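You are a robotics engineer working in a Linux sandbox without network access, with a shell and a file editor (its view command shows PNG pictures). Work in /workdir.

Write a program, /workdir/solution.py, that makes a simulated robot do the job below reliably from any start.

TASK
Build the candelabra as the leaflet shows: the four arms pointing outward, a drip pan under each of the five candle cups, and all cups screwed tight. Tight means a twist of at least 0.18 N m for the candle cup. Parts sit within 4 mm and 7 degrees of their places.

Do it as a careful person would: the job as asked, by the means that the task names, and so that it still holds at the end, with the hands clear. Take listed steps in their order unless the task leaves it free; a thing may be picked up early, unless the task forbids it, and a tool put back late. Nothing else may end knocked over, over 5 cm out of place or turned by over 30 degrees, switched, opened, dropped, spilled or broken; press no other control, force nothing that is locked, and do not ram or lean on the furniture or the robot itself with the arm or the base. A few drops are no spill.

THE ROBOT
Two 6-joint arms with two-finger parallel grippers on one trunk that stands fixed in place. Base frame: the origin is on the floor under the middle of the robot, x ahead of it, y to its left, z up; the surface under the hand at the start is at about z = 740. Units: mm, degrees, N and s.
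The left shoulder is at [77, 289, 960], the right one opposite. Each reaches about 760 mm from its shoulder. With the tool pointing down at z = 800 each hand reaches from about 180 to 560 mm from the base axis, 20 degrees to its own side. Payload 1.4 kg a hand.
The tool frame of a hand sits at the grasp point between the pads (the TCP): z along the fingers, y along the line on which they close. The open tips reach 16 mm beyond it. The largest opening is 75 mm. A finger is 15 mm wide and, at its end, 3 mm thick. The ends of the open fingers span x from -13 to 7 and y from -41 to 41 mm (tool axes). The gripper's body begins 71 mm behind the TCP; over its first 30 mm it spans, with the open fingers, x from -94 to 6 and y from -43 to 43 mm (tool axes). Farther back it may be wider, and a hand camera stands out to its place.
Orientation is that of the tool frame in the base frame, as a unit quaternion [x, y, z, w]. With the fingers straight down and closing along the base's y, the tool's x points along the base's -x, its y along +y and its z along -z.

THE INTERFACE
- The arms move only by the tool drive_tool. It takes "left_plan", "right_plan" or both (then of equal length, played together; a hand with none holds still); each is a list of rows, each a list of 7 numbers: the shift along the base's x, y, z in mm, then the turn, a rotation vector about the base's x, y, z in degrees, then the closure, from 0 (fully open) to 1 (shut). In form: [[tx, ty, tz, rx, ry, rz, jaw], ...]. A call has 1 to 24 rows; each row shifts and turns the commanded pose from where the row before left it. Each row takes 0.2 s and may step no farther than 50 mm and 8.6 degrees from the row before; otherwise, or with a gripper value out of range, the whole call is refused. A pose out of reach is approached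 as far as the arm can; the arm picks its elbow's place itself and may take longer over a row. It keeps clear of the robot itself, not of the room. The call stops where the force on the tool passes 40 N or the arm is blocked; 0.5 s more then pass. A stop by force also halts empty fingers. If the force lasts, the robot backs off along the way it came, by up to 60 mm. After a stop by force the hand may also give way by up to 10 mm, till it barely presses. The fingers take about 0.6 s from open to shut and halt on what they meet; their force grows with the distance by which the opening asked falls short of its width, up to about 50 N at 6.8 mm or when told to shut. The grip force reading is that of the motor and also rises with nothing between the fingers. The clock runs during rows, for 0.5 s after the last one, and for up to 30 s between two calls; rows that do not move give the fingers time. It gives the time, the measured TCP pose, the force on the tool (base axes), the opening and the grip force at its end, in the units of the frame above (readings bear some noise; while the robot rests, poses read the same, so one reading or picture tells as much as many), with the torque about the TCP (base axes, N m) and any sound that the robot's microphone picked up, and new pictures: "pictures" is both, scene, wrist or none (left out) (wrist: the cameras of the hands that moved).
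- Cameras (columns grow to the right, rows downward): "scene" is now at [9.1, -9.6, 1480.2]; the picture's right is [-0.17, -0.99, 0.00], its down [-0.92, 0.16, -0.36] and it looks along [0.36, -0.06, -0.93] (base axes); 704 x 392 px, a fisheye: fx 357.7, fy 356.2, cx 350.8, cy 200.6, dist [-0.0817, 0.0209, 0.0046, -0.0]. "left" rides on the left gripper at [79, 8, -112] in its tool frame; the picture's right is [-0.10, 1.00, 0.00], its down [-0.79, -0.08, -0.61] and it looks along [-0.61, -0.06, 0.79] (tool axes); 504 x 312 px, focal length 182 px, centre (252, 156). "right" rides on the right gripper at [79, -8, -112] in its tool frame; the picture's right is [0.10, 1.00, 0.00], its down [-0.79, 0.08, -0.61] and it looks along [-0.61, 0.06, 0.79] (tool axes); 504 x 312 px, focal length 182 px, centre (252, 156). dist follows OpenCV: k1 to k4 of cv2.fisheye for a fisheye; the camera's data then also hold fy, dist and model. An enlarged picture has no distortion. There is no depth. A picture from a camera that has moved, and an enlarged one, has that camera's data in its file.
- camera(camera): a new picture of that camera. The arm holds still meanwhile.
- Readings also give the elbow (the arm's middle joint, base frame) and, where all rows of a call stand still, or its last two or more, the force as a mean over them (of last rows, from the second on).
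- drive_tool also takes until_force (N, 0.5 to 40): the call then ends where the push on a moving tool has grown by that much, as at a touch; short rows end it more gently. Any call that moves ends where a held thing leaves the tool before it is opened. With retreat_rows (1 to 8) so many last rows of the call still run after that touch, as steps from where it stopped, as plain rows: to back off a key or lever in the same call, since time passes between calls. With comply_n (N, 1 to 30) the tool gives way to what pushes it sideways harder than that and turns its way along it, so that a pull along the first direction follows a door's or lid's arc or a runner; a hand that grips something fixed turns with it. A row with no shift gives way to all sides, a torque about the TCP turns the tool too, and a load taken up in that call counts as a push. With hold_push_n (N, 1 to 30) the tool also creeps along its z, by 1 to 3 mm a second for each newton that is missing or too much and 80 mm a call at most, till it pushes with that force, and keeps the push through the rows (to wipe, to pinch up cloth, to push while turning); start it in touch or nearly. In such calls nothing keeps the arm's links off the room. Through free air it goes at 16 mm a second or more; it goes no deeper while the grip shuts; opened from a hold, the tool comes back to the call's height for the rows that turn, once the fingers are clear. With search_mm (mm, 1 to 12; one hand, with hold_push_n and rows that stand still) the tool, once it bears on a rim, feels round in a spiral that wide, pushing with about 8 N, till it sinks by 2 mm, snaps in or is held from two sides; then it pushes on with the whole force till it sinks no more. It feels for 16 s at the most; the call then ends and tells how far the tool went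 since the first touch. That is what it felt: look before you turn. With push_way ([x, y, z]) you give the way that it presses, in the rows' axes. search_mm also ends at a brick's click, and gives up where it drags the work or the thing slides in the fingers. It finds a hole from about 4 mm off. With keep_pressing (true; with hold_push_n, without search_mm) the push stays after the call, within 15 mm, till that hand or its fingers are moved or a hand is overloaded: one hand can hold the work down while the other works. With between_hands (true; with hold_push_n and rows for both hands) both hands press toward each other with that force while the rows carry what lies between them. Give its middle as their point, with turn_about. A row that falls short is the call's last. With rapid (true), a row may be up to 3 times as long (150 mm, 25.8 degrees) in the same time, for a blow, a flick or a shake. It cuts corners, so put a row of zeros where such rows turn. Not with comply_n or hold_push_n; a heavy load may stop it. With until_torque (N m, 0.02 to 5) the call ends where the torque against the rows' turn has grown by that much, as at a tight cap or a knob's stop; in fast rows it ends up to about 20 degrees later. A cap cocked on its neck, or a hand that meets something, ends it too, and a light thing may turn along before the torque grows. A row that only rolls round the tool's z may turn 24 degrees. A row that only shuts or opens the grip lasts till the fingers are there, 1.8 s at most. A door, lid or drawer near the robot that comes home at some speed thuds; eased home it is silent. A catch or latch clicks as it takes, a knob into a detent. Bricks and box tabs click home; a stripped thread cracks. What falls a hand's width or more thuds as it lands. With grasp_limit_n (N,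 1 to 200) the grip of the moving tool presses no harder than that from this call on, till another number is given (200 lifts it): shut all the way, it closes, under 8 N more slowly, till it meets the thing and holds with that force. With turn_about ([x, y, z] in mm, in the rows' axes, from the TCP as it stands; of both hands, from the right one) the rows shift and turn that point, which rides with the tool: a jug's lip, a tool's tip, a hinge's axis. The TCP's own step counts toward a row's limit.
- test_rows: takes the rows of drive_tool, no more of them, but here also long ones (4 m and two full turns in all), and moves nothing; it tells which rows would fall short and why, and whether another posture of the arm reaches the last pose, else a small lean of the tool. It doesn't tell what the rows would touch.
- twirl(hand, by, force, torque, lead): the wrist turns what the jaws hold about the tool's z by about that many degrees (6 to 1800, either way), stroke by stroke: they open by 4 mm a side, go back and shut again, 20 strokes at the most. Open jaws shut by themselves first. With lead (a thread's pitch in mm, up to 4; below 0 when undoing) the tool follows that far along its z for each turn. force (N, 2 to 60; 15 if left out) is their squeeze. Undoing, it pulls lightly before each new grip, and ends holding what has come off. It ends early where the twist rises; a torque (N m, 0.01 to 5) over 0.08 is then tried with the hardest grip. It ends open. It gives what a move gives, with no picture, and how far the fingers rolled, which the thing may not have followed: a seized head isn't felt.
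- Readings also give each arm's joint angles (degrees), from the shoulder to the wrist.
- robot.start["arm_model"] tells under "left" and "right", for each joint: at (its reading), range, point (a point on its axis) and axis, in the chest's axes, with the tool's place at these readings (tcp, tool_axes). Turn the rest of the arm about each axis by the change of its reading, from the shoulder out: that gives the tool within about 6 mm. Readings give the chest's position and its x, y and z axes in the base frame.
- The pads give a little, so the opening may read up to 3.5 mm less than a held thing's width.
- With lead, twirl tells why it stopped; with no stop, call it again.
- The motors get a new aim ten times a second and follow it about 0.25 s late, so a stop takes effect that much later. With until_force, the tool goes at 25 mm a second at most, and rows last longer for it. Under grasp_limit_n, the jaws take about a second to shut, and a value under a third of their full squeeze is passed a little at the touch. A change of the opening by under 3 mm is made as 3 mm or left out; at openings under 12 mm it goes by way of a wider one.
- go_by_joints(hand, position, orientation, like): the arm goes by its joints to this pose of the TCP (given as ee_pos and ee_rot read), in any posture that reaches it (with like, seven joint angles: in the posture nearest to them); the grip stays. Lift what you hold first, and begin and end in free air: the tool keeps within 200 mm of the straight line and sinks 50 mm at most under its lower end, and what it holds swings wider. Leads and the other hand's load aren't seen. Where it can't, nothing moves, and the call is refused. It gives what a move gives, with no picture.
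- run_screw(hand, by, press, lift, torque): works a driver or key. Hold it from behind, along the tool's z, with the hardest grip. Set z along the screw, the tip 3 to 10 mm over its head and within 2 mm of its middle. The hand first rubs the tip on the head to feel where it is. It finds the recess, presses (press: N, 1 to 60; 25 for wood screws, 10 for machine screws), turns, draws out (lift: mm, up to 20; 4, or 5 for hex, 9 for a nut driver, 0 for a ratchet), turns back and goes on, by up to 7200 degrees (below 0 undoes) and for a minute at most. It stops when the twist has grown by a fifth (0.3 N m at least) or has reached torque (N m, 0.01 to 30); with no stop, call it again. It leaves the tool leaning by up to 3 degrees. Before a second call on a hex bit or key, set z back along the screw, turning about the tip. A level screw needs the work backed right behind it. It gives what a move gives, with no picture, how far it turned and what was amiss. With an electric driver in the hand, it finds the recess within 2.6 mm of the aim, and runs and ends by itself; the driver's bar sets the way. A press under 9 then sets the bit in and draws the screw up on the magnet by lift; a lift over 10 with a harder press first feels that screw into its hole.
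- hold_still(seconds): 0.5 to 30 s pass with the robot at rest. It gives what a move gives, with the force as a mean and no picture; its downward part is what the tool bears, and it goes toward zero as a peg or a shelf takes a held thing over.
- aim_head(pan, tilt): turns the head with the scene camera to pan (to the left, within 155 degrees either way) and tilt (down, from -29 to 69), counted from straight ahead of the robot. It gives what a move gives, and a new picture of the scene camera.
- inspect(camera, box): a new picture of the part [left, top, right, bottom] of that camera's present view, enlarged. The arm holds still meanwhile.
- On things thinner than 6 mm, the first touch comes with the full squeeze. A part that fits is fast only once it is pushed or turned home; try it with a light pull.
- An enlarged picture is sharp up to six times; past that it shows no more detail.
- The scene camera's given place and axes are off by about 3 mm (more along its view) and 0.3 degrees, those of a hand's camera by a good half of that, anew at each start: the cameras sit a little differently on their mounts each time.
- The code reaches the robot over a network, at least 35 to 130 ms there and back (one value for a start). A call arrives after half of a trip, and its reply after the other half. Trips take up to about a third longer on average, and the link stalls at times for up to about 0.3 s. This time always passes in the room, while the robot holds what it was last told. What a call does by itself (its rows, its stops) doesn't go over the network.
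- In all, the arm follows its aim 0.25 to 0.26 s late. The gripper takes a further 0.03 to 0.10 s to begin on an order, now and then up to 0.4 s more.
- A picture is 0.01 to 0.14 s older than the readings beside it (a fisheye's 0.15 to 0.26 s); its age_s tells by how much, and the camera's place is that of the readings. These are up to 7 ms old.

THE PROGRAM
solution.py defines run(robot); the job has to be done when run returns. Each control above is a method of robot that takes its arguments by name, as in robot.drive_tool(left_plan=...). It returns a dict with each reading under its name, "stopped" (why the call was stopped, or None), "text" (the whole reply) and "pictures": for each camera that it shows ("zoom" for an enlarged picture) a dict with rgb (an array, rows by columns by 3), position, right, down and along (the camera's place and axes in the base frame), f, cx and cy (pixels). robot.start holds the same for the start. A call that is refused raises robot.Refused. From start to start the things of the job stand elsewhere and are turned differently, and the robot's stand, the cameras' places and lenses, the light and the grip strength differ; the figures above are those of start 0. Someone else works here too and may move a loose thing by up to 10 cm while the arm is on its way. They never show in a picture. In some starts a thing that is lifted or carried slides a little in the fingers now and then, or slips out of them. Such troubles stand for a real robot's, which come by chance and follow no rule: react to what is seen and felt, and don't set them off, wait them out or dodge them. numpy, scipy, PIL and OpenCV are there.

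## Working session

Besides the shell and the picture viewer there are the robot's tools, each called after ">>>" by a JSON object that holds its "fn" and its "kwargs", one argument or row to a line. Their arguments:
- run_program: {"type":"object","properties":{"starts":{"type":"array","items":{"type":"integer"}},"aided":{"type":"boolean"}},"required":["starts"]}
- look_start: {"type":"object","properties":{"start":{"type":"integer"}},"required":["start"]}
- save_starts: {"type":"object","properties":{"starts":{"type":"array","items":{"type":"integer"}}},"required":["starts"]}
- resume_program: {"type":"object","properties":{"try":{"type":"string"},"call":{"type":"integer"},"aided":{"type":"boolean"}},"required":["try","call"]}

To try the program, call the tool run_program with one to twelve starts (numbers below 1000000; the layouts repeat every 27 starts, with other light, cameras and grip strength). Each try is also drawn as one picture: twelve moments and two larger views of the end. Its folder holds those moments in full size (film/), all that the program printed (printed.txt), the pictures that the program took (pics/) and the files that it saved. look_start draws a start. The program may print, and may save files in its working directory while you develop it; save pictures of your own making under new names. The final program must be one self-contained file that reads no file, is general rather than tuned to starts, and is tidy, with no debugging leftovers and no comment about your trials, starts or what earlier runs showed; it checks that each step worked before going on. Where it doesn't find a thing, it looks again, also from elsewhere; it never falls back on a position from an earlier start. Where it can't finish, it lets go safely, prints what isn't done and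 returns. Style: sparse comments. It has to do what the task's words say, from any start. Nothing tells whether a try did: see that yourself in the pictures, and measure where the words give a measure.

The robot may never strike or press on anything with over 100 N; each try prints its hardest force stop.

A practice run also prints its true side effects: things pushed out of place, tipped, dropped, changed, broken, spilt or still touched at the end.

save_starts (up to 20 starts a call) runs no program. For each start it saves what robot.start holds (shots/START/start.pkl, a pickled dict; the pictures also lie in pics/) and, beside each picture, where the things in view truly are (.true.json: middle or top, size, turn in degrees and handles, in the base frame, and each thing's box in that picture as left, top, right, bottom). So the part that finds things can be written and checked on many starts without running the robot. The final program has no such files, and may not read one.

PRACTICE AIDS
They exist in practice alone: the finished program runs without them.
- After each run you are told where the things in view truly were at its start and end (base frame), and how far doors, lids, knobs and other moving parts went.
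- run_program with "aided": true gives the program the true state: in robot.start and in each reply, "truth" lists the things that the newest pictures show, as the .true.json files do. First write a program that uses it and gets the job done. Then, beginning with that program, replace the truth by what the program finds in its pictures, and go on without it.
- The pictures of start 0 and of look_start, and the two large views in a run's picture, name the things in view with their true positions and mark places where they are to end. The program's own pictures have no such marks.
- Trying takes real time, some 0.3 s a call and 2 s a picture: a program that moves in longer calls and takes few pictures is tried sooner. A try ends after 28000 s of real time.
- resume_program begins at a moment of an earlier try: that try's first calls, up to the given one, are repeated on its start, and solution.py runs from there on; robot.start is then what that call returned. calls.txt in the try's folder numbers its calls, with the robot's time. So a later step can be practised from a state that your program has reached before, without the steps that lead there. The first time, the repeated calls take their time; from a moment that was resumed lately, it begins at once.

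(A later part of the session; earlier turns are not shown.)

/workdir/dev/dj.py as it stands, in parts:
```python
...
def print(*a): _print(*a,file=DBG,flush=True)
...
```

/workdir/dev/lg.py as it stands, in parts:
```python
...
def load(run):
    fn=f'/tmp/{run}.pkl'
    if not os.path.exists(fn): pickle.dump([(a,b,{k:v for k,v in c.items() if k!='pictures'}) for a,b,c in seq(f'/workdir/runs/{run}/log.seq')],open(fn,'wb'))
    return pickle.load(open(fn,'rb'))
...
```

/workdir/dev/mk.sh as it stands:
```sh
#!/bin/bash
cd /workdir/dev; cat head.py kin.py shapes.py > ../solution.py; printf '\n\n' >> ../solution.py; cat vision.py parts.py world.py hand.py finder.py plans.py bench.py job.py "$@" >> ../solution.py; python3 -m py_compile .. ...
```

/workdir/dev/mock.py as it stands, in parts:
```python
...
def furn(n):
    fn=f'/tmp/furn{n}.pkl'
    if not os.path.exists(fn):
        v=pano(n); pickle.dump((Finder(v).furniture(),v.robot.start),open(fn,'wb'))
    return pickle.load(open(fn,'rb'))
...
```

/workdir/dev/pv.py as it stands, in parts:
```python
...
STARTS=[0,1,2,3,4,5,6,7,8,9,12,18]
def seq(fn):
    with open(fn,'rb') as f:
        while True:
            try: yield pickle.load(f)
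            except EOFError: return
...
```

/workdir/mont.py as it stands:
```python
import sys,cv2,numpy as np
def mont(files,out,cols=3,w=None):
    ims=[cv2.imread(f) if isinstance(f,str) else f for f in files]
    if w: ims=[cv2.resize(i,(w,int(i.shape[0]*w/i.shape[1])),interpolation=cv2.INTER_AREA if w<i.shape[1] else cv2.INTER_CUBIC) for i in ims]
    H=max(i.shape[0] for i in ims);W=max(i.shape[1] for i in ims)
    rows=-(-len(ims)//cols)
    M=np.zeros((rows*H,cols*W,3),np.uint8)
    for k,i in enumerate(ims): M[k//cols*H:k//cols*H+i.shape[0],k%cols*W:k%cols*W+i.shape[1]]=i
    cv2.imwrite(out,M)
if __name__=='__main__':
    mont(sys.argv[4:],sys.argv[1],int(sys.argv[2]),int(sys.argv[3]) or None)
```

```bash
cd /workdir/dev; cat shapes.py vision.py mock.py d7.py lg.py
```

```text
def lathe(profile, x=0.0, sides=48):
    a = np.arange(sides) * 2 * np.pi / sides
    r, z = np.array(profile, float).T[:, :, None]
    return np.stack([x + r * np.cos(a), r * np.sin(a), z + 0 * a], -1)


def prism(levels, x=0.0, y=0.0):
    """Rectangular rings, each given as (half length, half width, z)."""
    corners = [(1, 1), (-1, 1), (-1, -1), (1, -1)]
    return np.array([[(x + i * a, y + j * b, z) for i, j in corners] for a, b, z in levels], float)


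def block(a, b, z0, z1, x=0.0):
    return prism([(0, 0, z0), (a, b, z0), (a, b, z1), (0, 0, z1)], x)


def pocket(a, b, z, depth, x, y):
    return prism([(a + 0.2, b + 0.2, z), (a, b, z), (a, b, z - depth)], x, y)


def tube(path, radius, sides=16):
    p = np.array([(x, 0, z) for x, z in path], float)
    t = np.gradient(p, axis=0)
    side = np.cross([0, 1, 0], t / np.linalg.norm(t, axis=1, keepdims=True))
    a = (np.arange(sides) * 2 * np.pi / sides)[None, :, None]
    return p[:, None] + radius * (np.cos(a) * side[:, None] + np.sin(a) * np.array([0, 1, 0]))


def mesh_edges(rings, crease):
    """Samples along a swept mesh's edges: place, direction, both face normals, sharpness, length."""
    after = np.roll(rings, -1, 1)
    normal = np.cross(after[1:] - rings[:-1], rings[1:] - after[:-1])
    normal /= np.linalg.norm(normal, axis=2, keepdims=True) + 1e-12
    a = np.vstack([rings[1:-1].reshape(-1, 3), rings[:-1].reshape(-1, 3)])
    b = np.vstack([after[1:-1].reshape(-1, 3), rings[1:].reshape(-1, 3)])
    n0 = np.vstack([normal[:-1].reshape(-1, 3), np.roll(normal, 1, 1).reshape(-1, 3)])
    n1 = np.vstack([normal[1:].reshape(-1, 3), normal.reshape(-1, 3)])
    length = np.linalg.norm(b - a, axis=1)
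    count = np.where(length > 0.3, np.maximum(1, np.round(length / 2)), 0).astype(int)
    i = np.repeat(np.arange(len(a)), count)
    t = (np.arange(len(i)) - np.repeat(np.cumsum(count) - count, count) + 0.5) / count[i]
    sharp = (n0 * n1).sum(1) < np.cos(np.radians(crease))
    return a[i] + t[:, None] * (b - a)[i], (b - a)[i] / length[i, None], n0[i], n1[i], sharp[i], length[i] / count[i]


class Shape:
    """A part's surface, with a map of its inside: by radius and height, or as half its thickness."""

    CELL = 0.25

    def __init__(self, meshes, profile=None, crease=48):
        self.meshes, self.round = meshes, profile is not None
        parts = [mesh_edges(m, crease) for m in meshes]
        self.p, self.d, self.n0, self.n1, self.sharp, self.length = map(np.concatenate, zip(*parts))
        corners = np.vstack([m.reshape(-1, 3) for m in meshes])
        self.low, self.high = corners.min(0), corners.max(0)
        self.middle = (self.low + self.high) / 2
        self.radius = np.linalg.norm(corners - self.middle, axis=1).max()
        self.cloud = self.p[np.unique(np.round(self.p / 4), axis=0, return_index=True)[1]]
        self.origin = self.low[[0, 2]] - 1
        self.half = np.zeros(((self.high - self.low)[[0, 2]] / self.CELL + 9).astype(int), np.float32)
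        if self.round:
            self.paint(np.array(profile), np.inf)
        else:
            for m in meshes:
                quads = np.stack([m[:-1], m[1:], np.roll(m[1:], 1, 1), np.roll(m[:-1], 1, 1)], 2)
                for q in quads.reshape(-1, 4, 3):
                    self.paint(q[:, [0, 2]], np.abs(q[:, 1]).mean() - 0.6)
        self.half = ndimage.minimum_filter(self.half, 5)

    def paint(self, outline, value):
        mask = np.zeros(self.half.shape, np.uint8)
        cv2.fillPoly(mask, [np.round((outline - self.origin) / self.CELL).astype(np.int32)[:, ::-1]], 1)
        self.half[(mask > 0) & (self.half < value)] = value

    def contains(self, p):
        across = np.hypot(p[..., 0], p[..., 1]) if self.round else p[..., 0]
        i = np.clip(((across - self.origin[0]) / self.CELL + 0.5).astype(int), 0, self.half.shape[0] - 1)
        k = np.clip(((p[..., 2] - self.origin[1]) / self.CELL + 0.5).astype(int), 0, self.half.shape[1] - 1)
        return np.abs(p[..., 1]) < self.half[i, k]

    def hides(self, p, eye):
        """Which of the points cannot be seen from the eye, all in the part's own axes."""
        ray = eye - p
        ray /= np.linalg.norm(ray, axis=1, keepdims=True)
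        with np.errstate(divide="ignore", invalid="ignore"):
            a, b = (self.low - p) / ray, (self.high - p) / ray
        near, far = np.maximum(np.fmin(a, b).max(1), 0), np.fmax(a, b).min(1)
        hidden = far > near
        if hidden.any():
            steps = np.linspace(0, 1, int(np.clip((far - near)[hidden].max() / 1.2, 4, 70)))
            t = near[hidden, None] + (far - near)[hidden, None] * steps
            hidden[hidden] = self.contains(p[hidden, None] + t[..., None] * ray[hidden, None]).any(1)
        return hidden


def turned(profile, extra=(), crease=48):
    inside = profile if profile[0][0] else [(-2, profile[0][1]), *profile, (-2, profile[-1][1])]
    return Shape([lathe(profile), *extra], inside, crease)
BINS = 8


def apply(t, p):
    return p @ t[:3, :3].T + t[:3, 3]


def shifted(x, pivot):
    """The motion of a shift x[:3] and a turn x[3:] about the pivot."""
    r = rot(x[3:])
    return pose(r, pivot + x[:3] - r @ pivot)


def spread(mm, deg):
    return np.diag(np.r_[np.broadcast_to(mm, 3), np.radians(np.broadcast_to(deg, 3))] ** 2)


def camera_pose(picture):
    u, _, vt = np.linalg.svd(np.array([picture["right"], picture["down"], picture["along"]]).T)
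    return pose(u @ vt, picture["position"])


def tones(rgb):
    """Brightness, warmth and the lack of green."""
    mix = np.array([[1 / 3, 1 / 3, 1 / 3], [1.1, 0, -1.1], [0.8, -1.6, 0.8]])
    return cv2.transform(cv2.GaussianBlur(rgb.astype(np.float32), (0, 0), 0.7), mix)


class View:
    """A pinhole picture with its camera's pose; blind tells which points are out of sight."""

    def __init__(self, rgb, camera, f, cx, cy):
        self.rgb, self.camera, self.at, self.f, self.blind = rgb, camera, camera.pose, f, None
        self.centre = np.array([cx - 0.5, cy - 0.5])
        self.size = np.array(rgb.shape[1::-1])
        self.tones = tones(rgb)

    def project(self, p):
        x = (p - self.at[:3, 3]) @ self.at[:3, :3]
        return x[..., :2] / np.maximum(x[..., 2:], 1) * self.f + self.centre

    def scale(self, p):
        return self.f / max((p - self.at[:3, 3]) @ self.at[:3, 2], 1)

    def ground(self, u, z):
        ray = np.concatenate([(u - self.centre) / self.f, np.ones_like(u[..., :1])], -1) @ self.at[:3, :3].T
        return self.at[:3, 3] + ray * (z - self.at[2, 3]) / np.minimum(ray[..., 2:], -1e-3)

    def flow(self, p, pivot):
        """How the points move in the picture with a shift and a turn about the pivot."""
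        r = self.at[:3, :3]
        x = (p - self.at[:3, 3]) @ r
        rows = (r.T[None, :2] - (x[:, :2] / x[:, 2:])[..., None] * r[:, 2]) * (self.f / x[:, 2])[:, None, None]
        return np.concatenate([rows, np.cross((p - pivot)[:, None], rows)], 2)

    def edges(self, group, others=()):
        """The visible edges of the placed shapes: points, directions and lengths."""
        eye, found = self.at[:3, 3], []
        for shape, t in group:
            ray = apply(inv(t), eye) - shape.p
            a, b = (shape.n0 * ray).sum(1) > 0, (shape.n1 * ray).sum(1) > 0
            keep = (a != b) | (shape.sharp & a)
            found.append((apply(t, shape.p[keep]), shape.d[keep] @ t[:3, :3].T, shape.length[keep]))
        p, d, length = map(np.concatenate, zip(*found))
        u = self.project(p)
        keep = ((u > 3) & (u < self.size - 4)).all(1)
        if self.blind and keep.any():
            keep[keep] = ~self.blind(p[keep], self)
        for shape, t in [*group, *others]:
            if keep.any():
                back = inv(t)
                keep[keep] = ~shape.hides(apply(back, p[keep]), apply(back, eye))
        return p[keep], d[keep], length[keep]

    def normals(self, p, d, length):
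        u = self.project(p)
        along = self.project(p + 0.1 * d) - u
        size = np.linalg.norm(along, axis=1) + 1e-9
        return u, along[:, ::-1] * [1, -1] / size[:, None], np.minimum(size * length * 10, 10) / 10

    def steps(self, u, n, reach):
        """Colour steps along the normals: their offsets in pixels and how clear they are."""
        s = np.arange(-reach - 1, reach + 1.1, 0.5)
        line = u[:, None] + s[:, None] * n[:, None]
        side = (n[:, ::-1] * [1, -1])[:, None]
        tone = sum(cv2.remap(self.tones, (line + k * side).astype(np.float32), None, cv2.INTER_LINEAR,
                             borderMode=cv2.BORDER_REPLICATE) for k in (-1.2, 0, 1.2)) / 3
        g = np.linalg.norm(tone[:, 2:] - tone[:, :-2], axis=2)
        a, b, c = g[:, :-2], g[:, 1:-1], g[:, 2:]
        clear = b / (1.2 + 0.03 * tone[:, 2:-2, 0])
        clear = np.where((b > a) & (b >= c), clear ** 2 / (clear ** 2 + 1), 0)
        clear *= np.sqrt(b / (ndimage.maximum_filter1d(b, 13, axis=1) + 1e-6))
        return s[2:-2] + 0.25 * (a - c) / np.minimum(a - 2 * b + c, -1e-6) * (clear > 0), clear

    def edge_maps(self, low, high, shrink):
        """Blurred edge strength by direction in a window, at reduced size."""
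        crop = cv2.getRectSubPix(self.rgb, tuple(int(v) for v in high - low), tuple(map(float, (low + high - 1) / 2)))
        crop = cv2.resize(crop, tuple(int(v) for v in (high - low) // shrink), interpolation=cv2.INTER_AREA)
        tone = tones(crop)
        gx, gy = (cv2.Sobel(tone, cv2.CV_32F, *k, scale=1 / 8) for k in ((1, 0), (0, 1)))
        xx, yy, xy = (gx * gx).sum(2), (gy * gy).sum(2), (gx * gy).sum(2)
        power = (xx + yy) / (2 + 0.05 * tone[..., 0]) ** 2
        strength, angle = power / (power + 1), np.arctan2(2 * xy, xx - yy)
        maps = [strength * (np.maximum(np.cos(angle - 2 * np.pi * k / BINS), 0) ** 2 - 0.2) for k in range(BINS)]
        return np.array([cv2.GaussianBlur(m.astype(np.float32), (0, 0), 0.8) for m in maps])


def edge_score(maps, u, n, w, size):
    """The match of the edge samples at u for every shift of the window."""
    bins = np.round(np.arctan2(n[:, 1], n[:, 0]) * BINS / np.pi).astype(int) % BINS
    score = np.zeros(size[::-1], np.float32)
    for k, (i, j), weight in zip(bins, np.round(u).astype(int), w):
        score += np.float32(weight) * maps[k, j:j + size[1], i:i + size[0]]
    return score / (w.sum() + 1e-9)


class Fit:
    def __init__(self, x, pivot, quality, support, cov):
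        self.x, self.quality, self.support, self.cov = x, quality, support, cov
        self.move = shifted(x, pivot)


def polish(views, group, pivot, prior, others, x, widths=(3, 1.6, 0.9)):
    """Draws the shapes' edges onto the nearest colour steps, from the motion x on."""
    stiff = np.linalg.inv(prior)
    for width in widths:
        move = shifted(x, pivot)
        placed = [(shape, move @ t) for shape, t in group]
        data = []
        for view in views:
            p, d, length = view.edges(placed, others)
            if len(p):
                u, n, w = view.normals(p, d, length)
                data.append((np.einsum("ni,nij->nj", n, view.flow(p, pivot + x[:3])), w,
                             *view.steps(u, n, int(np.ceil(2.5 * max(width, 1.6))))))
        if not data:
            return Fit(x, pivot, 0.0, 0.0, prior)
        jac, w, offset, clear = map(np.concatenate, zip(*data))
        dx = np.zeros(6)
        for sigma in width * np.array([1, 0.9, 0.8, 0.7, 0.6, 0.6]):
            near = clear * np.exp(-0.5 * ((offset - (jac @ dx)[:, None]) / sigma) ** 2)
            total = near.sum(1)
            weight = w * total / (total + 0.25) / max(sigma, 0.7) ** 2
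            info = jac.T @ (jac * weight[:, None]) + stiff
            dx = np.linalg.solve(info, jac.T @ (weight * (near * offset).sum(1) / (total + 1e-9)) - stiff @ x)
        x = np.r_[x[:3] + dx[:3], rotvec(rot(dx[3:]) @ rot(x[3:]))]
    match = (clear * np.exp(-0.5 * ((offset - (jac @ dx)[:, None]) / 1.1) ** 2)).max(1)
    return Fit(x, pivot, w @ match / (w.sum() + 1e-9), w @ match, np.linalg.inv(info))


def locate(views, group, pivot, prior, others=(), tries=3):
    """The motion, likely under the prior, that best lays the placed shapes over the pictures."""
    view = views[-1]
    p, d, length = view.edges(group, others)
    if len(p) < 8:
        return Fit(np.zeros(6), pivot, 0.0, 0.0, prior)
    u, n, w = view.normals(p, d, length)
    flow = view.flow(p, pivot).mean(0)
    seen = flow @ prior @ flow.T + np.eye(2)
    reach = np.minimum(3 * np.sqrt(np.diag(seen)) + 2, 150)
    shrink = int(np.clip(np.ptp(u, axis=0).max() / 50, 1, 3))
    half = np.ceil(reach / shrink).astype(int)
    low = np.floor(u.min(0)).astype(int) - (half + 1) * shrink
    high = low + (np.ceil(np.ptp(u, axis=0) / shrink).astype(int) + 2 * half + 6) * shrink
    score = edge_score(view.edge_maps(low, high, shrink), (u - low + 0.5) / shrink - 0.5 - half, n, w, 2 * half + 1)
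    shift = np.dstack(np.meshgrid(*(np.arange(-h, h + 1) * shrink for h in half)))
    score -= 0.004 * np.einsum("abi,ij,abj->ab", shift, np.linalg.inv(seen), shift)
    peaks = np.argwhere(score == ndimage.maximum_filter(score, 5))
    peaks = sorted(map(tuple, peaks), key=lambda k: -score[k])[:tries]
    gain = prior @ flow.T @ np.linalg.inv(seen)
    widths = (2 * shrink + 1, 3, 1.6, 0.9)[shrink == 1:]
    fits = [polish(views, group, pivot, prior, others, gain @ shift[k], widths)
            for k in peaks if score[k] >= score[peaks[0]] - 0.4 * abs(score[peaks[0]])]
    return max(fits, key=lambda f: f.quality - 0.002 * f.x @ np.linalg.solve(prior, f.x))
from pv import *
import builtins
use('hand','finder','plans','bench','job')
D=pickle.load(open('sight.pkl','rb'))
def furn(n):
    fn=f'/tmp/furn{n}.pkl'
    if not os.path.exists(fn):
        v=pano(n); pickle.dump((Finder(v).furniture(),v.robot.start),open(fn,'wb'))
    return pickle.load(open(fn,'rb'))
class Robot:
    class Refused(Exception): pass
    def __init__(s,start):
        s.start=start; s.r={k:v for k,v in start.items() if k!='pictures'}; s.clock=0; s.n=0; s.cmd={}
    def drive_tool(s,rapid=False,**kw):
        side='left' if 'left_plan' in kw else 'right'; h=s.job.hands[side=='right']; c=s.cmd.get(side,h.read); J=s.job; s.n+=1; s.clock+=.5
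        pts=np.vstack([J.obstacles(h.held),apply(J.other(h).pose,SHELL)]); g=99; rm=99; stopped=None; w=h.width
        for row in kw[side+'_plan']:
            k=3 if rapid else 1; assert np.linalg.norm(row[:3])<=50*k and np.linalg.norm(row[3:6])<=8.6*k,row
            t=c=s.cmd[side]=pose(rot(np.radians(row[3:6]))@c[:3,:3],c[:3,3]+row[:3]); s.clock+=.2
            w=75*(1-row[6]) or s.width
            if h.held and h.held.kind!='foot':
                p=t@h.held.local; floor=TABLE
                if J.seat and np.linalg.norm(J.seat.pose[:2,3]-p[:2,3])<3: floor=J.seat.pose[2,3]+CUP_REST*(J.seat.kind=='cup')
                low=apply(p,h.held.shape.cloud)[:,2].min() if floor==TABLE else p[2,3]
                if low<floor: t=raised(t,floor-low)
            if (row[6]<1 or h.held) and clearance(t,pts,w,w,20)<g: g=clearance(t,pts,w,w,20); gt=t,w
            q=h.chain.solve(t); rm=min(rm,np.nan_to_num(np.minimum(q-h.chain.range[:,0],h.chain.range[:,1]-q),nan=-99).min())
        if g<1 or rm<-1: print('    !! gap %.1f room %.0f'%(g,rm),side,gt[0][:3,3].round(),min([(clearance(gt[0],p,gt[1],gt[1]),k) for k,p in [('hand',apply(J.other(h).pose,SHELL)),('fix',J.fixtures)]+[(u.kind,u.cloud) for u in J.things if u is not h.held]])[1],'from',h.pose[:3,3].round(),'to',t[:3,3].round(),'other',J.other(h).pose[:3,3].round(),J.log[-1:],[f.name for f in traceback.extract_stack()[-6:-2]])
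        if rm==-99: q=h.q
        Q=np.zeros(7); Q[JOINTS]=q
        s.r.update({side+'_ee_pos':t[:3,3],side+'_ee_rot':Rot.from_matrix(t[:3,:3]).as_quat(),side+'_joint angles':Q,side+'_gripper_width':w,side+'_torque':[0,0,.3*(w<35)],side+'_ft_force':[0,0,3*(t-c)[2,3]],'stopped':stopped,'text':''})
        return dict(s.r)
    def hold_still(s,seconds): s.clock+=seconds; return dict(s.r)
import traceback
class M(Job):
    seat=None; troubles=0
    def rematch(s,*a): pass
    def calibrate(s,h): pass
    def picture(s,*a): return None
    def see(s,*a,**k): return True
    def survey(s):
        for hand in s.hands: s.retire(hand,s.posts(hand)[-1])
        if s.table is None:
            s.table,s.leaflet=s.furn; s.fixtures=np.vstack([PLATFORM,s.leaflet,walls(s.table)])
            s.things=[Thing(s.belief,k,t,ON_TABLE) for k,t in s.layout]
    def recover(s):
        print('    RECOVER',s.err); 
        s.troubles+=1
        if s.troubles>2: raise KeyError('mock')
        Job.recover(s)
    def persist(s,step,*a):
        def f(*a):
            try: return step(*a)
            except Failed as e: s.err=(str(e),[f.name for f in traceback.extract_tb(e.__traceback__)][1:]); raise
        return Job.persist(s,f,*a)
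    def take(s,t,p):
        s.robot.width=p.width; s.seat=None
        s.log.append('%s%s%.0f/%.0f%s'%(t.kind,p.hand.side[0].upper(),np.degrees(np.arccos(-p.tool[2,2])),p.cost,'*' if p.opening-p.width<12 else '')); Job.take(s,t,p)
    def put_down(s,h,g): t=h.held; Job.put_down(s,h,g); s.log[-1]+='>'+'_'*int(t.pose[2,2]<.9)
    def insert(s,h,seat):
        s.seat=seat; o=Job.insert(s,h,seat); d=seat.offset(h.held)[1]
        if d>5: s.log[-1]+='v%.0f'%d
        return o
    def stroke(s,c):
        h,T=Job.stroke(s,c); s.robot.width=29; s.log.append('(%s %.0f %.0f)'%(h.side[0],np.degrees(np.arccos(-T[0][2,2])),gap_between(T[0],T[1])[1]*(len(T)-1))); return h,T
def trial(n,layout=None,cls=M):
    f,start=furn(n); r=Robot(start); j=cls(r); r.job=j; j.furn=f; j.layout=layout or D[n]; j.log=[]; t0=time.time()
    try: j.build(); ok='ok'
    except (Failed,KeyError) as e: ok='FAILED '+str(e)
    print(n,ok,'site',j.site[:2].round(),'%ds robot %d calls %ds cpu'%(r.clock,r.n,time.time()-t0),' '.join(j.log),flush=True); return j
if __name__=='__main__':
    for n in map(int,sys.argv[1:]) if len(sys.argv)>1 else STARTS: trial(n)
from mock import *
j=trial(7); t=j.loose('arm')[0]; print(t.centre,bearing(t.pose[:3,0]),j.leaflet[[0,-1,24,-25]].round())
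for h in j.hands:
  for cost,tools,w in grasps(t):
    e=effort(h,approach(tools))[0]
    if np.isfinite(e): print(h.side,round(cost,1),w,round(np.degrees(np.arccos(-tools[0][2,2]))),round(e,1),[round(clearance(a,j.obstacles(t),w+10,w+10),1) for a in approach(tools)[0]])
from pv import *
def load(run):
    fn=f'/tmp/{run}.pkl'
    if not os.path.exists(fn): pickle.dump([(a,b,{k:v for k,v in c.items() if k!='pictures'}) for a,b,c in seq(f'/workdir/runs/{run}/log.seq')],open(fn,'wb'))
    return pickle.load(open(fn,'rb'))
if __name__=='__main__':
    L=load(sys.argv[1])
    for i in range(int(sys.argv[2]),int(sys.argv[3])+1):
        n,kw,r=L[i]
        if n=='drive_tool':
            s='left' if 'left_plan' in kw else 'right'; P=np.array(kw[s+'_plan'])
            print(i,s[0],len(P),P.sum(0)[:6].round(1),r[s+'_ee_pos'],np.array(r[s+'_joint angles'])[JOINTS],r[s+'_ft_force'],r[s+'_gripper_width'],r['stopped'] or '',{k:v for k,v in r.items() if not k.startswith(('left','right','chest','head','clock','text','truth','stopped'))} or '')
        else: print(i,n,kw)
```

```bash
cd /workdir/dev; cat pv.py t.py t2.py t3.py lay.py; ls /workdir/shots /workdir/shots/11 /workdir/shots/11/pics /workdir/runs; python3 -c "
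import json;d=json.load(open('/workdir/shots/11/pics/000_scene.true.json'));print(json.dumps(d)[:3000])"
```

```text
from dbg import *
use('kin','shapes','vision','parts','world')
np.set_printoptions(suppress=True,precision=2,linewidth=170)
STARTS=[0,1,2,3,4,5,6,7,8,9,12,18]
def seq(fn):
    with open(fn,'rb') as f:
        while True:
            try: yield pickle.load(f)
            except EOFError: return
def unstrip(r):
    r=dict(r); r['pictures']={k:{a:(b if a!='rgb' else cv2.imdecode(b,1)[...,::-1].copy()) for a,b in p.items()} for k,p in r['pictures'].items()}; return r
class Fake:
    def __init__(s,n):
        s.L=list(seq(f'/workdir/runs/015_start{n}/log.seq')); s.start=unstrip(s.L[0][2]); s.i=3
        s.truth=[e[2]['truth'] for e in s.L if e[0]=='aim_head'][0]
    def inspect(s,**kw): s.i+=1; return unstrip(s.L[s.i][2])
def pano(n):
    r=Fake(n); bel=Belief(); head=Body(bel,None,camera_pose(r.L[3][2]['pictures']['scene']),spread(0,0)); sc=Camera(r,bel,'scene',head,np.eye(4),spread([1.8,1.8,3],.2))
    v=sc.panorama(np.array([(x,y,740) for x in (180,470,800) for y in (-760,0,760)],float),4); v.robot=r; return v
from pv import *
use('finder')
K={'candelabra foot':'foot','chased stem':'stem','blue bead':'bead','arm hub':'hub','flanged neck':'neck','scrolled arm':'arm','drip pan':'pan','candle cup':'cup'}
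for n in map(int,sys.argv[1:]) if len(sys.argv)>1 else STARTS:
    v=pano(n); t0=time.time(); F=Finder(v); table,leaf=F.furniture(); F.prepare(table,leaf); S=F.search([])
    c={k:sum(s.kind==k for s in S) for k in COUNTS}
    bad=[]
    for t in v.robot.truth:
        d=[np.linalg.norm(apply(s.pose,SHAPES[s.kind].middle)[:2]-t['centre'][:2]) for s in S if s.kind==K[t['name']]]
        if not d or min(d)>14: bad.append((K[t['name']],t['centre'],round(min(d+[999]))))
    print(n,'%.1fs'%(time.time()-t0),{k:a for k,a in c.items() if a!=COUNTS[k]},bad,[(s.kind,round(float(s.rank),2),round(float(s.pose[2,2]),2)) for s in S if s.rank<.6 or s.pose[2,2]<.995],table[:,:2].min(0).round(),table[:,:2].max(0).round(),leaf[[0,-25],:2].round().tolist())
    im=None
    for s in S: im=draw(v,[(SHAPES[s.kind],s.pose)],im=im)
    for u in v.project(leaf).astype(int): cv2.circle(im,tuple(u),1,(255,0,0),-1)
    cv2.polylines(im,[v.project(table).astype(np.int32)],True,(0,255,255)); cv2.imwrite(f'/tmp/f{n}.jpg',im)
from pv import *
use('finder')
R={}; A={}
for n in STARTS:
    v=pano(n); F=Finder(v); table,leaf=F.furniture(); F.prepare(table,leaf); S=F.search([])
    A[n]=[(s.kind,s.pose) for s in S]
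    for s in S:
        if s.pose[2,2]<.99: continue
        sh=SHAPES[s.kind]; c=apply(s.pose,sh.middle)
        f=polish([v],[(sh,s.pose)],c,spread(40,[.2,.2,3]),[],np.zeros(6),(1.6,1.2,.9,.9))
        d=c-v.at[:3,3]; R.setdefault(s.kind,[]).append(-f.x[:3]@d/(d@d)*100)
pickle.dump(A,open('sight.pkl','wb'))
for k,a in R.items(): print(k,len(a),'true size vs model %+.2f%% +- %.2f'%(np.median(a),np.std(a)/len(a)**.5))
from pv import *
s=pickle.load(open(f'/workdir/shots/0/start.pkl','rb'))
c=Chain(s['arm_model']['left'],np.array(s['chest position']))
for z in (940,912):
  for d in (300,340,380,420,450,480,510,540,570):
    print(z,d,[int(5*(c.room(c.solve(np.array([pose(tool_rot(h,l),[60+d,300,z]) for h in range(-180,180,5)])))>4).sum()) for l in (0,5,10,15,20,25,30,35)])
best=[]
for sx in (345,430):
  for h in (-30,-45,-60):
    print(sx,h,[(z,l,int(c.room(c.solve(pose(tool_rot(h,l),[sx-50,255,z]))))) for z in (960,990) for l in (35,45,55)])
from pv import *
use('finder')
D=pickle.load(open('sight.pkl','rb'))
ims=[]
for n,S in D.items():
    im=np.full((330,640,3),255,np.uint8)
    P=lambda p:np.c_[320-p[:,1]*.42,360-p[:,0]*.42].astype(int)
    for k,t in S:
        col={'foot':(0,140,200),'rack':(80,80,80),'arm':(0,0,255),'pan':(0,160,0),'cup':(255,0,0)}.get(k,(200,0,200))
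        for u in P(apply(t,SHAPES[k].cloud)): cv2.circle(im,tuple(u),0,col,-1)
        if k in('stem','bead','hub','neck'): cv2.putText(im,k[0],tuple(P(t[None,:3,3])[0]+[9,0]),0,.4,(0,0,0))
    for s in (1,-1):
        for r in (450,600): cv2.circle(im,tuple(P(np.array([[60,300*s]]))[0]),int(r*.42),(200,200,200))
    cv2.putText(im,str(n),(5,20),0,.7,(0,0,0)); cv2.rectangle(im,(0,0),(639,329),(0,0,0))
    ims.append(im)
cv2.imwrite('/tmp/lay.png',np.vstack([np.hstack(ims[i:i+3]) for i in range(0,12,3)]))
r=Fake(0); m=r.start['arm_model']['left']; print(m['range'],m['point'])
/workdir/runs:
002_start1
003_start0
004_start12
004_start18
004_start3
004_start7
004_start9
005_start0
006_start0
007_start0
008_start0
009_start0
010_start0
011_start0
011_start1
011_start2
011_start3
012_start0
013_start0
014_start0
015_start0
015_start1
015_start12
015_start18
015_start2
015_start3
015_start4
015_start5
015_start6
015_start7
015_start8
015_start9
016_start0
016_start1
016_start4
016_start9
017_start0

/workdir/shots:
0
1
10
11
12
13
14
15
16
17
18
19
2
3
4
5
6
7
8
9

/workdir/shots/11:
pics
start.pkl

/workdir/shots/11/pics:
000_left.json
000_left.png
000_left.true.json
000_right.json
000_right.png
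000_right.true.json
000_scene.json
000_scene.png
000_scene.true.json
{"time_s": 0.0, "things": [{"name": "candelabra foot", "centre": [504.0, -164.0, 830.0], "size": [115.0, 115.0, 180.0], "yaw": 2.0, "tilt": 0, "foot_top_z": [740.0, 920.0], "box": [335, 130, 379, 196]}, {"name": "chased stem", "centre": [648.0, -85.0, 762.0], "size": [30.0, 30.0, 45.0], "yaw": 1.0, "tilt": 0, "foot_top_z": [740.0, 785.0], "box": [310, 127, 321, 144]}, {"name": "blue bead", "centre": [392.0, 200.0, 749.0], "size": [35.0, 35.0, 18.0], "yaw": -174.0, "tilt": 0, "foot_top_z": [740.0, 758.0], "box": [215, 238, 230, 253]}, {"name": "arm hub", "centre": [736.0, 178.0, 753.0], "size": [46.0, 46.0, 26.0], "yaw": 54.0, "tilt": 0, "foot_top_z": [740.0, 766.0], "box": [213, 128, 231, 146]}, {"name": "flanged neck", "centre": [547.0, 289.0, 758.0], "size": [39.0, 39.0, 36.0], "yaw": 112.0, "tilt": 0, "foot_top_z": [740.0, 776.0], "box": [182, 192, 195, 208]}, {"name": "scrolled arm", "centre": [364.0, -173.0, 766.0], "size": [75.0, 17.0, 52.0], "yaw": -126.0, "tilt": 0, "foot_top_z": [740.0, 792.0], "box": [360, 210, 394, 228]}, {"name": "drip pan", "centre": [602.0, -340.0, 746.0], "size": [48.0, 48.0, 13.0], "yaw": 3.0, "tilt": 0, "foot_top_z": [740.0, 753.0], "box": [401, 126, 410, 142]}, {"name": "scrolled arm", "centre": [591.0, -14.0, 766.0], "size": [75.0, 17.0, 52.0], "yaw": 137.0, "tilt": 0, "foot_top_z": [740.0, 792.0], "box": [282, 144, 302, 171]}, {"name": "drip pan", "centre": [438.0, -348.0, 746.0], "size": [48.0, 48.0, 13.0], "yaw": 5.0, "tilt": 0, "foot_top_z": [740.0, 753.0], "box": [424, 171, 442, 188]}, {"name": "scrolled arm", "centre": [480.0, 177.0, 766.0], "size": [75.0, 17.0, 52.0], "yaw": -94.0, "tilt": 0, "foot_top_z": [740.0, 792.0], "box": [212, 201, 240, 217]}, {"name":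 "drip pan", "centre": [590.0, -491.0, 746.0], "size": [48.0, 48.0, 13.0], "yaw": -97.0, "tilt": 0, "foot_top_z": [740.0, 753.0]}, {"name": "scrolled arm", "centre": [493.0, -46.0, 766.0], "size": [75.0, 17.0, 52.0], "yaw": -150.0, "tilt": 0, "foot_top_z": [740.0, 792.0], "box": [300, 174, 324, 197]}, {"name": "drip pan", "centre": [414.0, -471.0, 746.0], "size": [48.0, 48.0, 13.0], "yaw": -7.0, "tilt": 0, "foot_top_z": [740.0, 753.0], "box": [469, 170, 486, 187]}, {"name": "drip pan", "centre": [489.0, -420.0, 746.0], "size": [48.0, 48.0, 13.0], "yaw": 19.0, "tilt": 0, "foot_top_z": [740.0, 753.0], "box": [442, 151, 458, 167]}, {"name": "candle cup", "centre": [343.0, -328.0, 756.0], "size": [28.0, 28.0, 33.0], "yaw": -125.0, "tilt": 0, "foot_top_z": [740.0, 773.0], "box": [435, 204, 447, 219]}, {"name": "candle cup", "centre": [573.0, -278.0, 756.0], "size": [28.0, 28.0, 33.0], "yaw": 64.0, "tilt": 0, "foot_top_z": [740.0, 773.0], "box": [387, 135, 398, 150]}]}
```

```bash
cd /workdir/dev; python3 /workdir/mont.py /tmp/m.png 2 704 /workdir/shots/{10,11,15,17,19,13}/pics/000_scene.png; python3 - <<'E'
from mock import *
for n in STARTS:
    (t,l),s=furn(n); print(n,t[:,:2].min(0).round(),t[:,:2].max(0).round(),l[[0,-25],:2].round().tolist())
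E
```

```text
0 [ 250. -603.] [848. 632.] [[659.0, 225.0], [653.0, -195.0]]
1 [ 209. -602.] [793. 631.] [[608.0, 214.0], [600.0, -207.0]]
2 [ 207. -468.] [801. 774.] [[612.0, 282.0], [608.0, -143.0]]
3 [ 205. -555.] [792. 683.] [[582.0, 319.0], [604.0, -101.0]]
4 [ 203. -710.] [788. 529.] [[595.0, 105.0], [594.0, -316.0]]
5 [ 153. -403.] [740. 840.] [[542.0, 393.0], [550.0, -31.0]]
6 [ 211. -563.] [801. 678.] [[604.0, 272.0], [602.0, -150.0]]
7 [ 356. -714.] [953. 524.] [[745.0, 129.0], [766.0, -291.0]]
8 [ 312. -559.] [901. 676.] [[714.0, 288.0], [710.0, -133.0]]
9 [ 256. -514.] [859. 735.] [[666.0, 344.0], [659.0, -80.0]]
12 [ 209. -460.] [792. 774.] [[580.0, 330.0], [578.0, -90.0]]
18 [ 256. -615.] [853. 634.] [[664.0, 236.0], [659.0, -189.0]]
```

View /tmp/m.png

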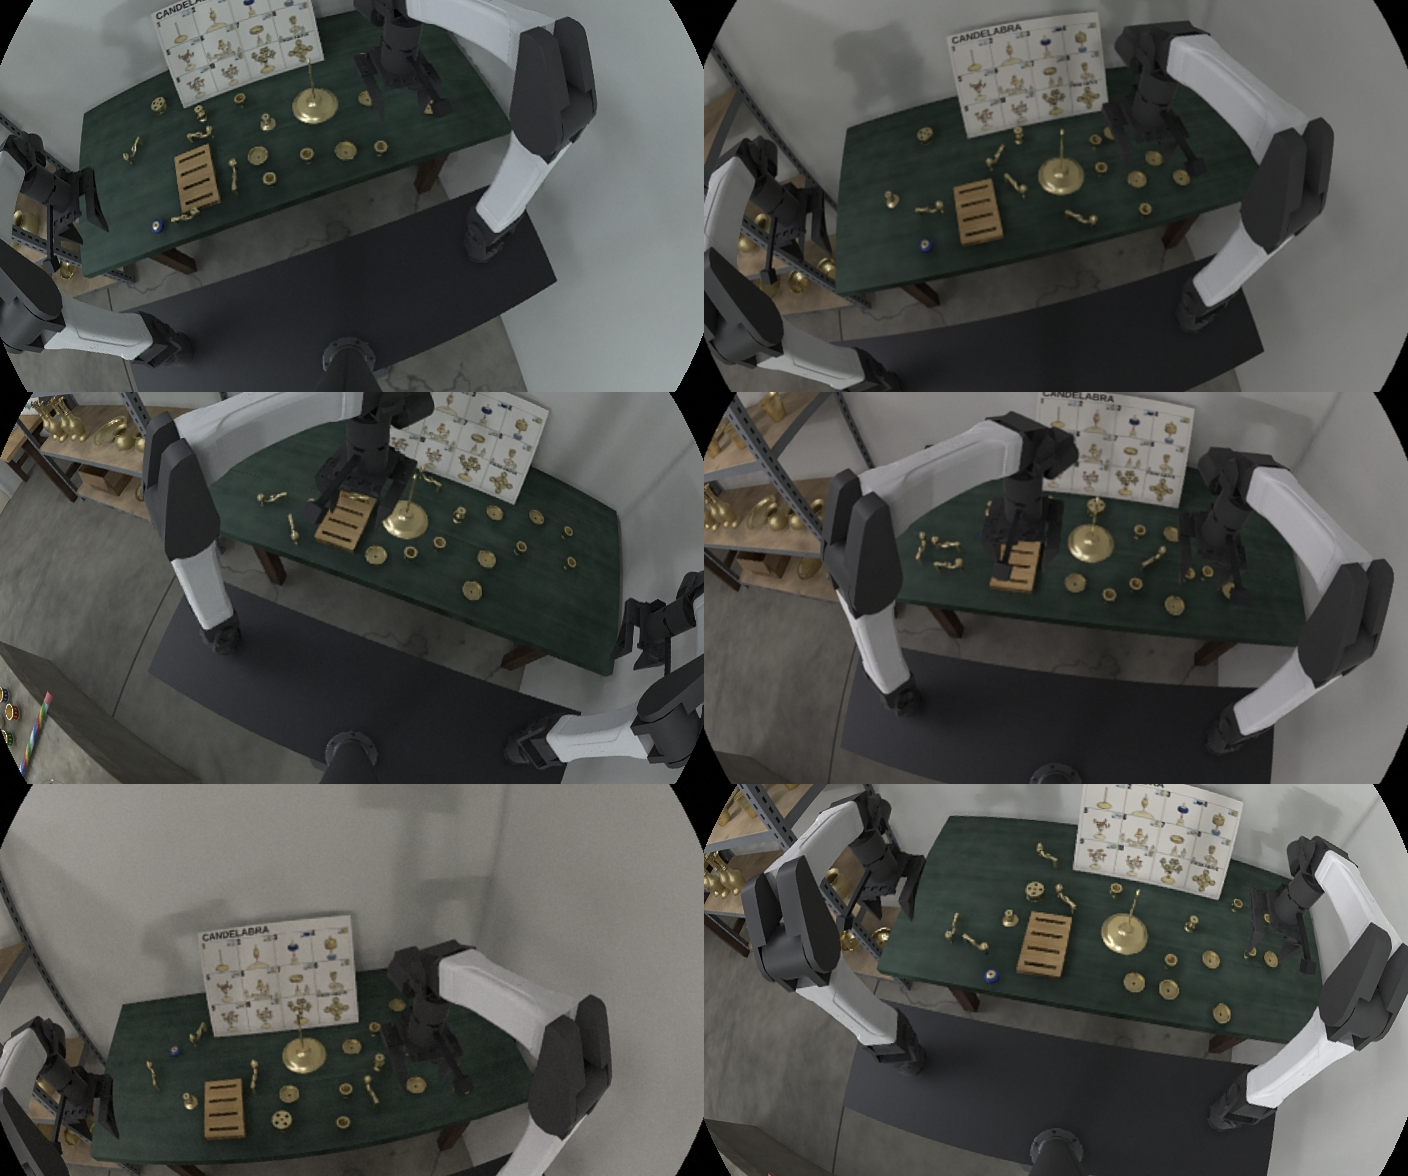

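```bash
cd /workdir/dev; cat x7.py x8.py dbg.py; cat /workdir/runs/015_start0/printed.txt | head; python3 -c "
from pv import *
L=list(seq('/workdir/runs/015_start0/log.seq'))
for a,b,c in L: print(a,str(b)[:150])"
```

```text
def run(robot):
    robot=Rec(robot); bel=Belief(); hands=[Hand(robot,bel,s) for s in ('left','right')]
    head=Body(bel,None,camera_pose(robot.start['pictures']['scene']),spread(0,0)); sc=Camera(robot,bel,'scene',head,np.eye(4),spread([1.8,1.8,3],.2))
    for h in hands:
        g=pose(tool_rot(18*h.sign,45),[240,370*h.sign,1150]); q=h.joints_for(g)
        h.follow([h.chain.forward(h.q+(q-h.q)*s)[0] for s in np.linspace(0,1,12)[1:]],45,8)
    head.local=camera_pose(robot.aim_head(pan=0,tilt=60)['pictures']['scene'])
    P=np.array([(x,y,740) for x in (180,470,800) for y in (-760,0,760)],float)
    v=sc.panorama(P,4); cv2.imwrite('pano.png',v.rgb[...,::-1]); pickle.dump((v.at,v.f,v.centre),open('pano.pkl','wb'))
    for h in hands:
        v=h.camera.panorama(P,3); cv2.imwrite(h.side+'.png',v.rgb[...,::-1]); pickle.dump((v.at,v.f,v.centre),open(h.side+'.pkl','wb'))
def run(robot):
    robot=Rec(robot); j=Job(robot); h=j.hands[0]
    for hand in j.hands: hand.move(pose(tool_rot(18*hand.sign,45),[300,330*hand.sign,TABLE+330]),mm=40,deg=8)
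    def sample(tag,n=9):
        P=[]
        for k in range(n):
            r=robot.inspect(camera='left',box=[200,100,300,160]); P.append(r['pictures']['zoom']['position'])
        P=np.array(P); print(tag,h.q.round(0)[1:4],'z',(P[:,2]-P[:,2].mean()).round(1),'x%.1f'%np.ptp(P[:,0]),h.force[0])
    for lean,x,z in ((20,560,850),(20,590,850),(20,620,850),(20,640,850),(45,660,850),(45,700,850),(45,720,850)):
        h.move(pose(tool_rot(0,lean),[x,290,z]),mm=25); sample((lean,x))
        if x in (640,720):
            robot.hold_still(seconds=5); sample('  5 s')
            h.move(raised(h.pose,-15),mm=2); sample('  slow')
    dump()
import sys,os,json,time,pickle
from ld import *
def use(*mods):
    mods=("head",)+mods
    g=sys._getframe(1).f_globals
    for m in mods: exec(compile(open(f'/workdir/dev/{m}.py').read(),f'{m}.py','exec'),g)
def draw(view,group,others=(),im=None,k=1.0,col=(0,0,255)):
    if im is None: im=cv2.resize(view.rgb[...,::-1],None,fx=k,fy=k,interpolation=cv2.INTER_CUBIC)
    p,d,l=view.edges(group,others)
    for a,b in zip(view.project(p-d*l[:,None]*.25),view.project(p+d*l[:,None]*.25)):
        cv2.line(im,tuple(int(v) for v in ((a+.5)*k-.5)*16),tuple(int(v) for v in ((b+.5)*k-.5)*16),col,1,cv2.LINE_AA,4)
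    return im
start {}
drive_tool {'left_plan': [[10.66864030504945, 28.441565406118855, 20.24548220721374, -2.205647426383817, -3.552258055151163, 1.8293964599858266, 0.0], [6.4181206
drive_tool {'right_plan': [[10.354100756237301, -26.47425969881911, 19.753578604863037, 2.259010461637599, -3.4510952118393208, -1.8087970317513546, 0.0], [6.536
aim_head {'pan': 0, 'tilt': 60}
inspect {'camera': 'scene', 'box': [80, 101, 256, 277]}
inspect {'camera': 'scene', 'box': [80, 136, 256, 312]}
inspect {'camera': 'scene', 'box': [202, 101, 378, 277]}
inspect {'camera': 'scene', 'box': [202, 136, 378, 312]}
inspect {'camera': 'scene', 'box': [324, 101, 500, 277]}
inspect {'camera': 'scene', 'box': [324, 136, 500, 312]}
inspect {'camera': 'scene', 'box': [445, 101, 621, 277]}
inspect {'camera': 'scene', 'box': [445, 136, 621, 312]}
inspect {'camera': 'left', 'box': [0, 0, 168, 104]}
inspect {'camera': 'left', 'box': [112, 0, 280, 104]}
inspect {'camera': 'left', 'box': [224, 0, 392, 104]}
inspect {'camera': 'left', 'box': [336, 0, 504, 104]}
inspect {'camera': 'right', 'box': [0, 0, 168, 104]}
inspect {'camera': 'right', 'box': [112, 0, 280, 104]}
inspect {'camera': 'right', 'box': [224, 0, 392, 104]}
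inspect {'camera': 'right', 'box': [336, 0, 504, 104]}
```

```bash
cd /workdir/dev; ./mk.sh rec.py x7.py; tail -5 ../solution.py | cut -c1-100
```

```text
    head.local=camera_pose(robot.aim_head(pan=0,tilt=60)['pictures']['scene'])
    P=np.array([(x,y,740) for x in (180,470,800) for y in (-760,0,760)],float)
    v=sc.panorama(P,4); cv2.imwrite('pano.png',v.rgb[...,::-1]); pickle.dump((v.at,v.f,v.centre),ope
    for h in hands:
        v=h.camera.panorama(P,3); cv2.imwrite(h.side+'.png',v.rgb[...,::-1]); pickle.dump((v.at,v.f,
```

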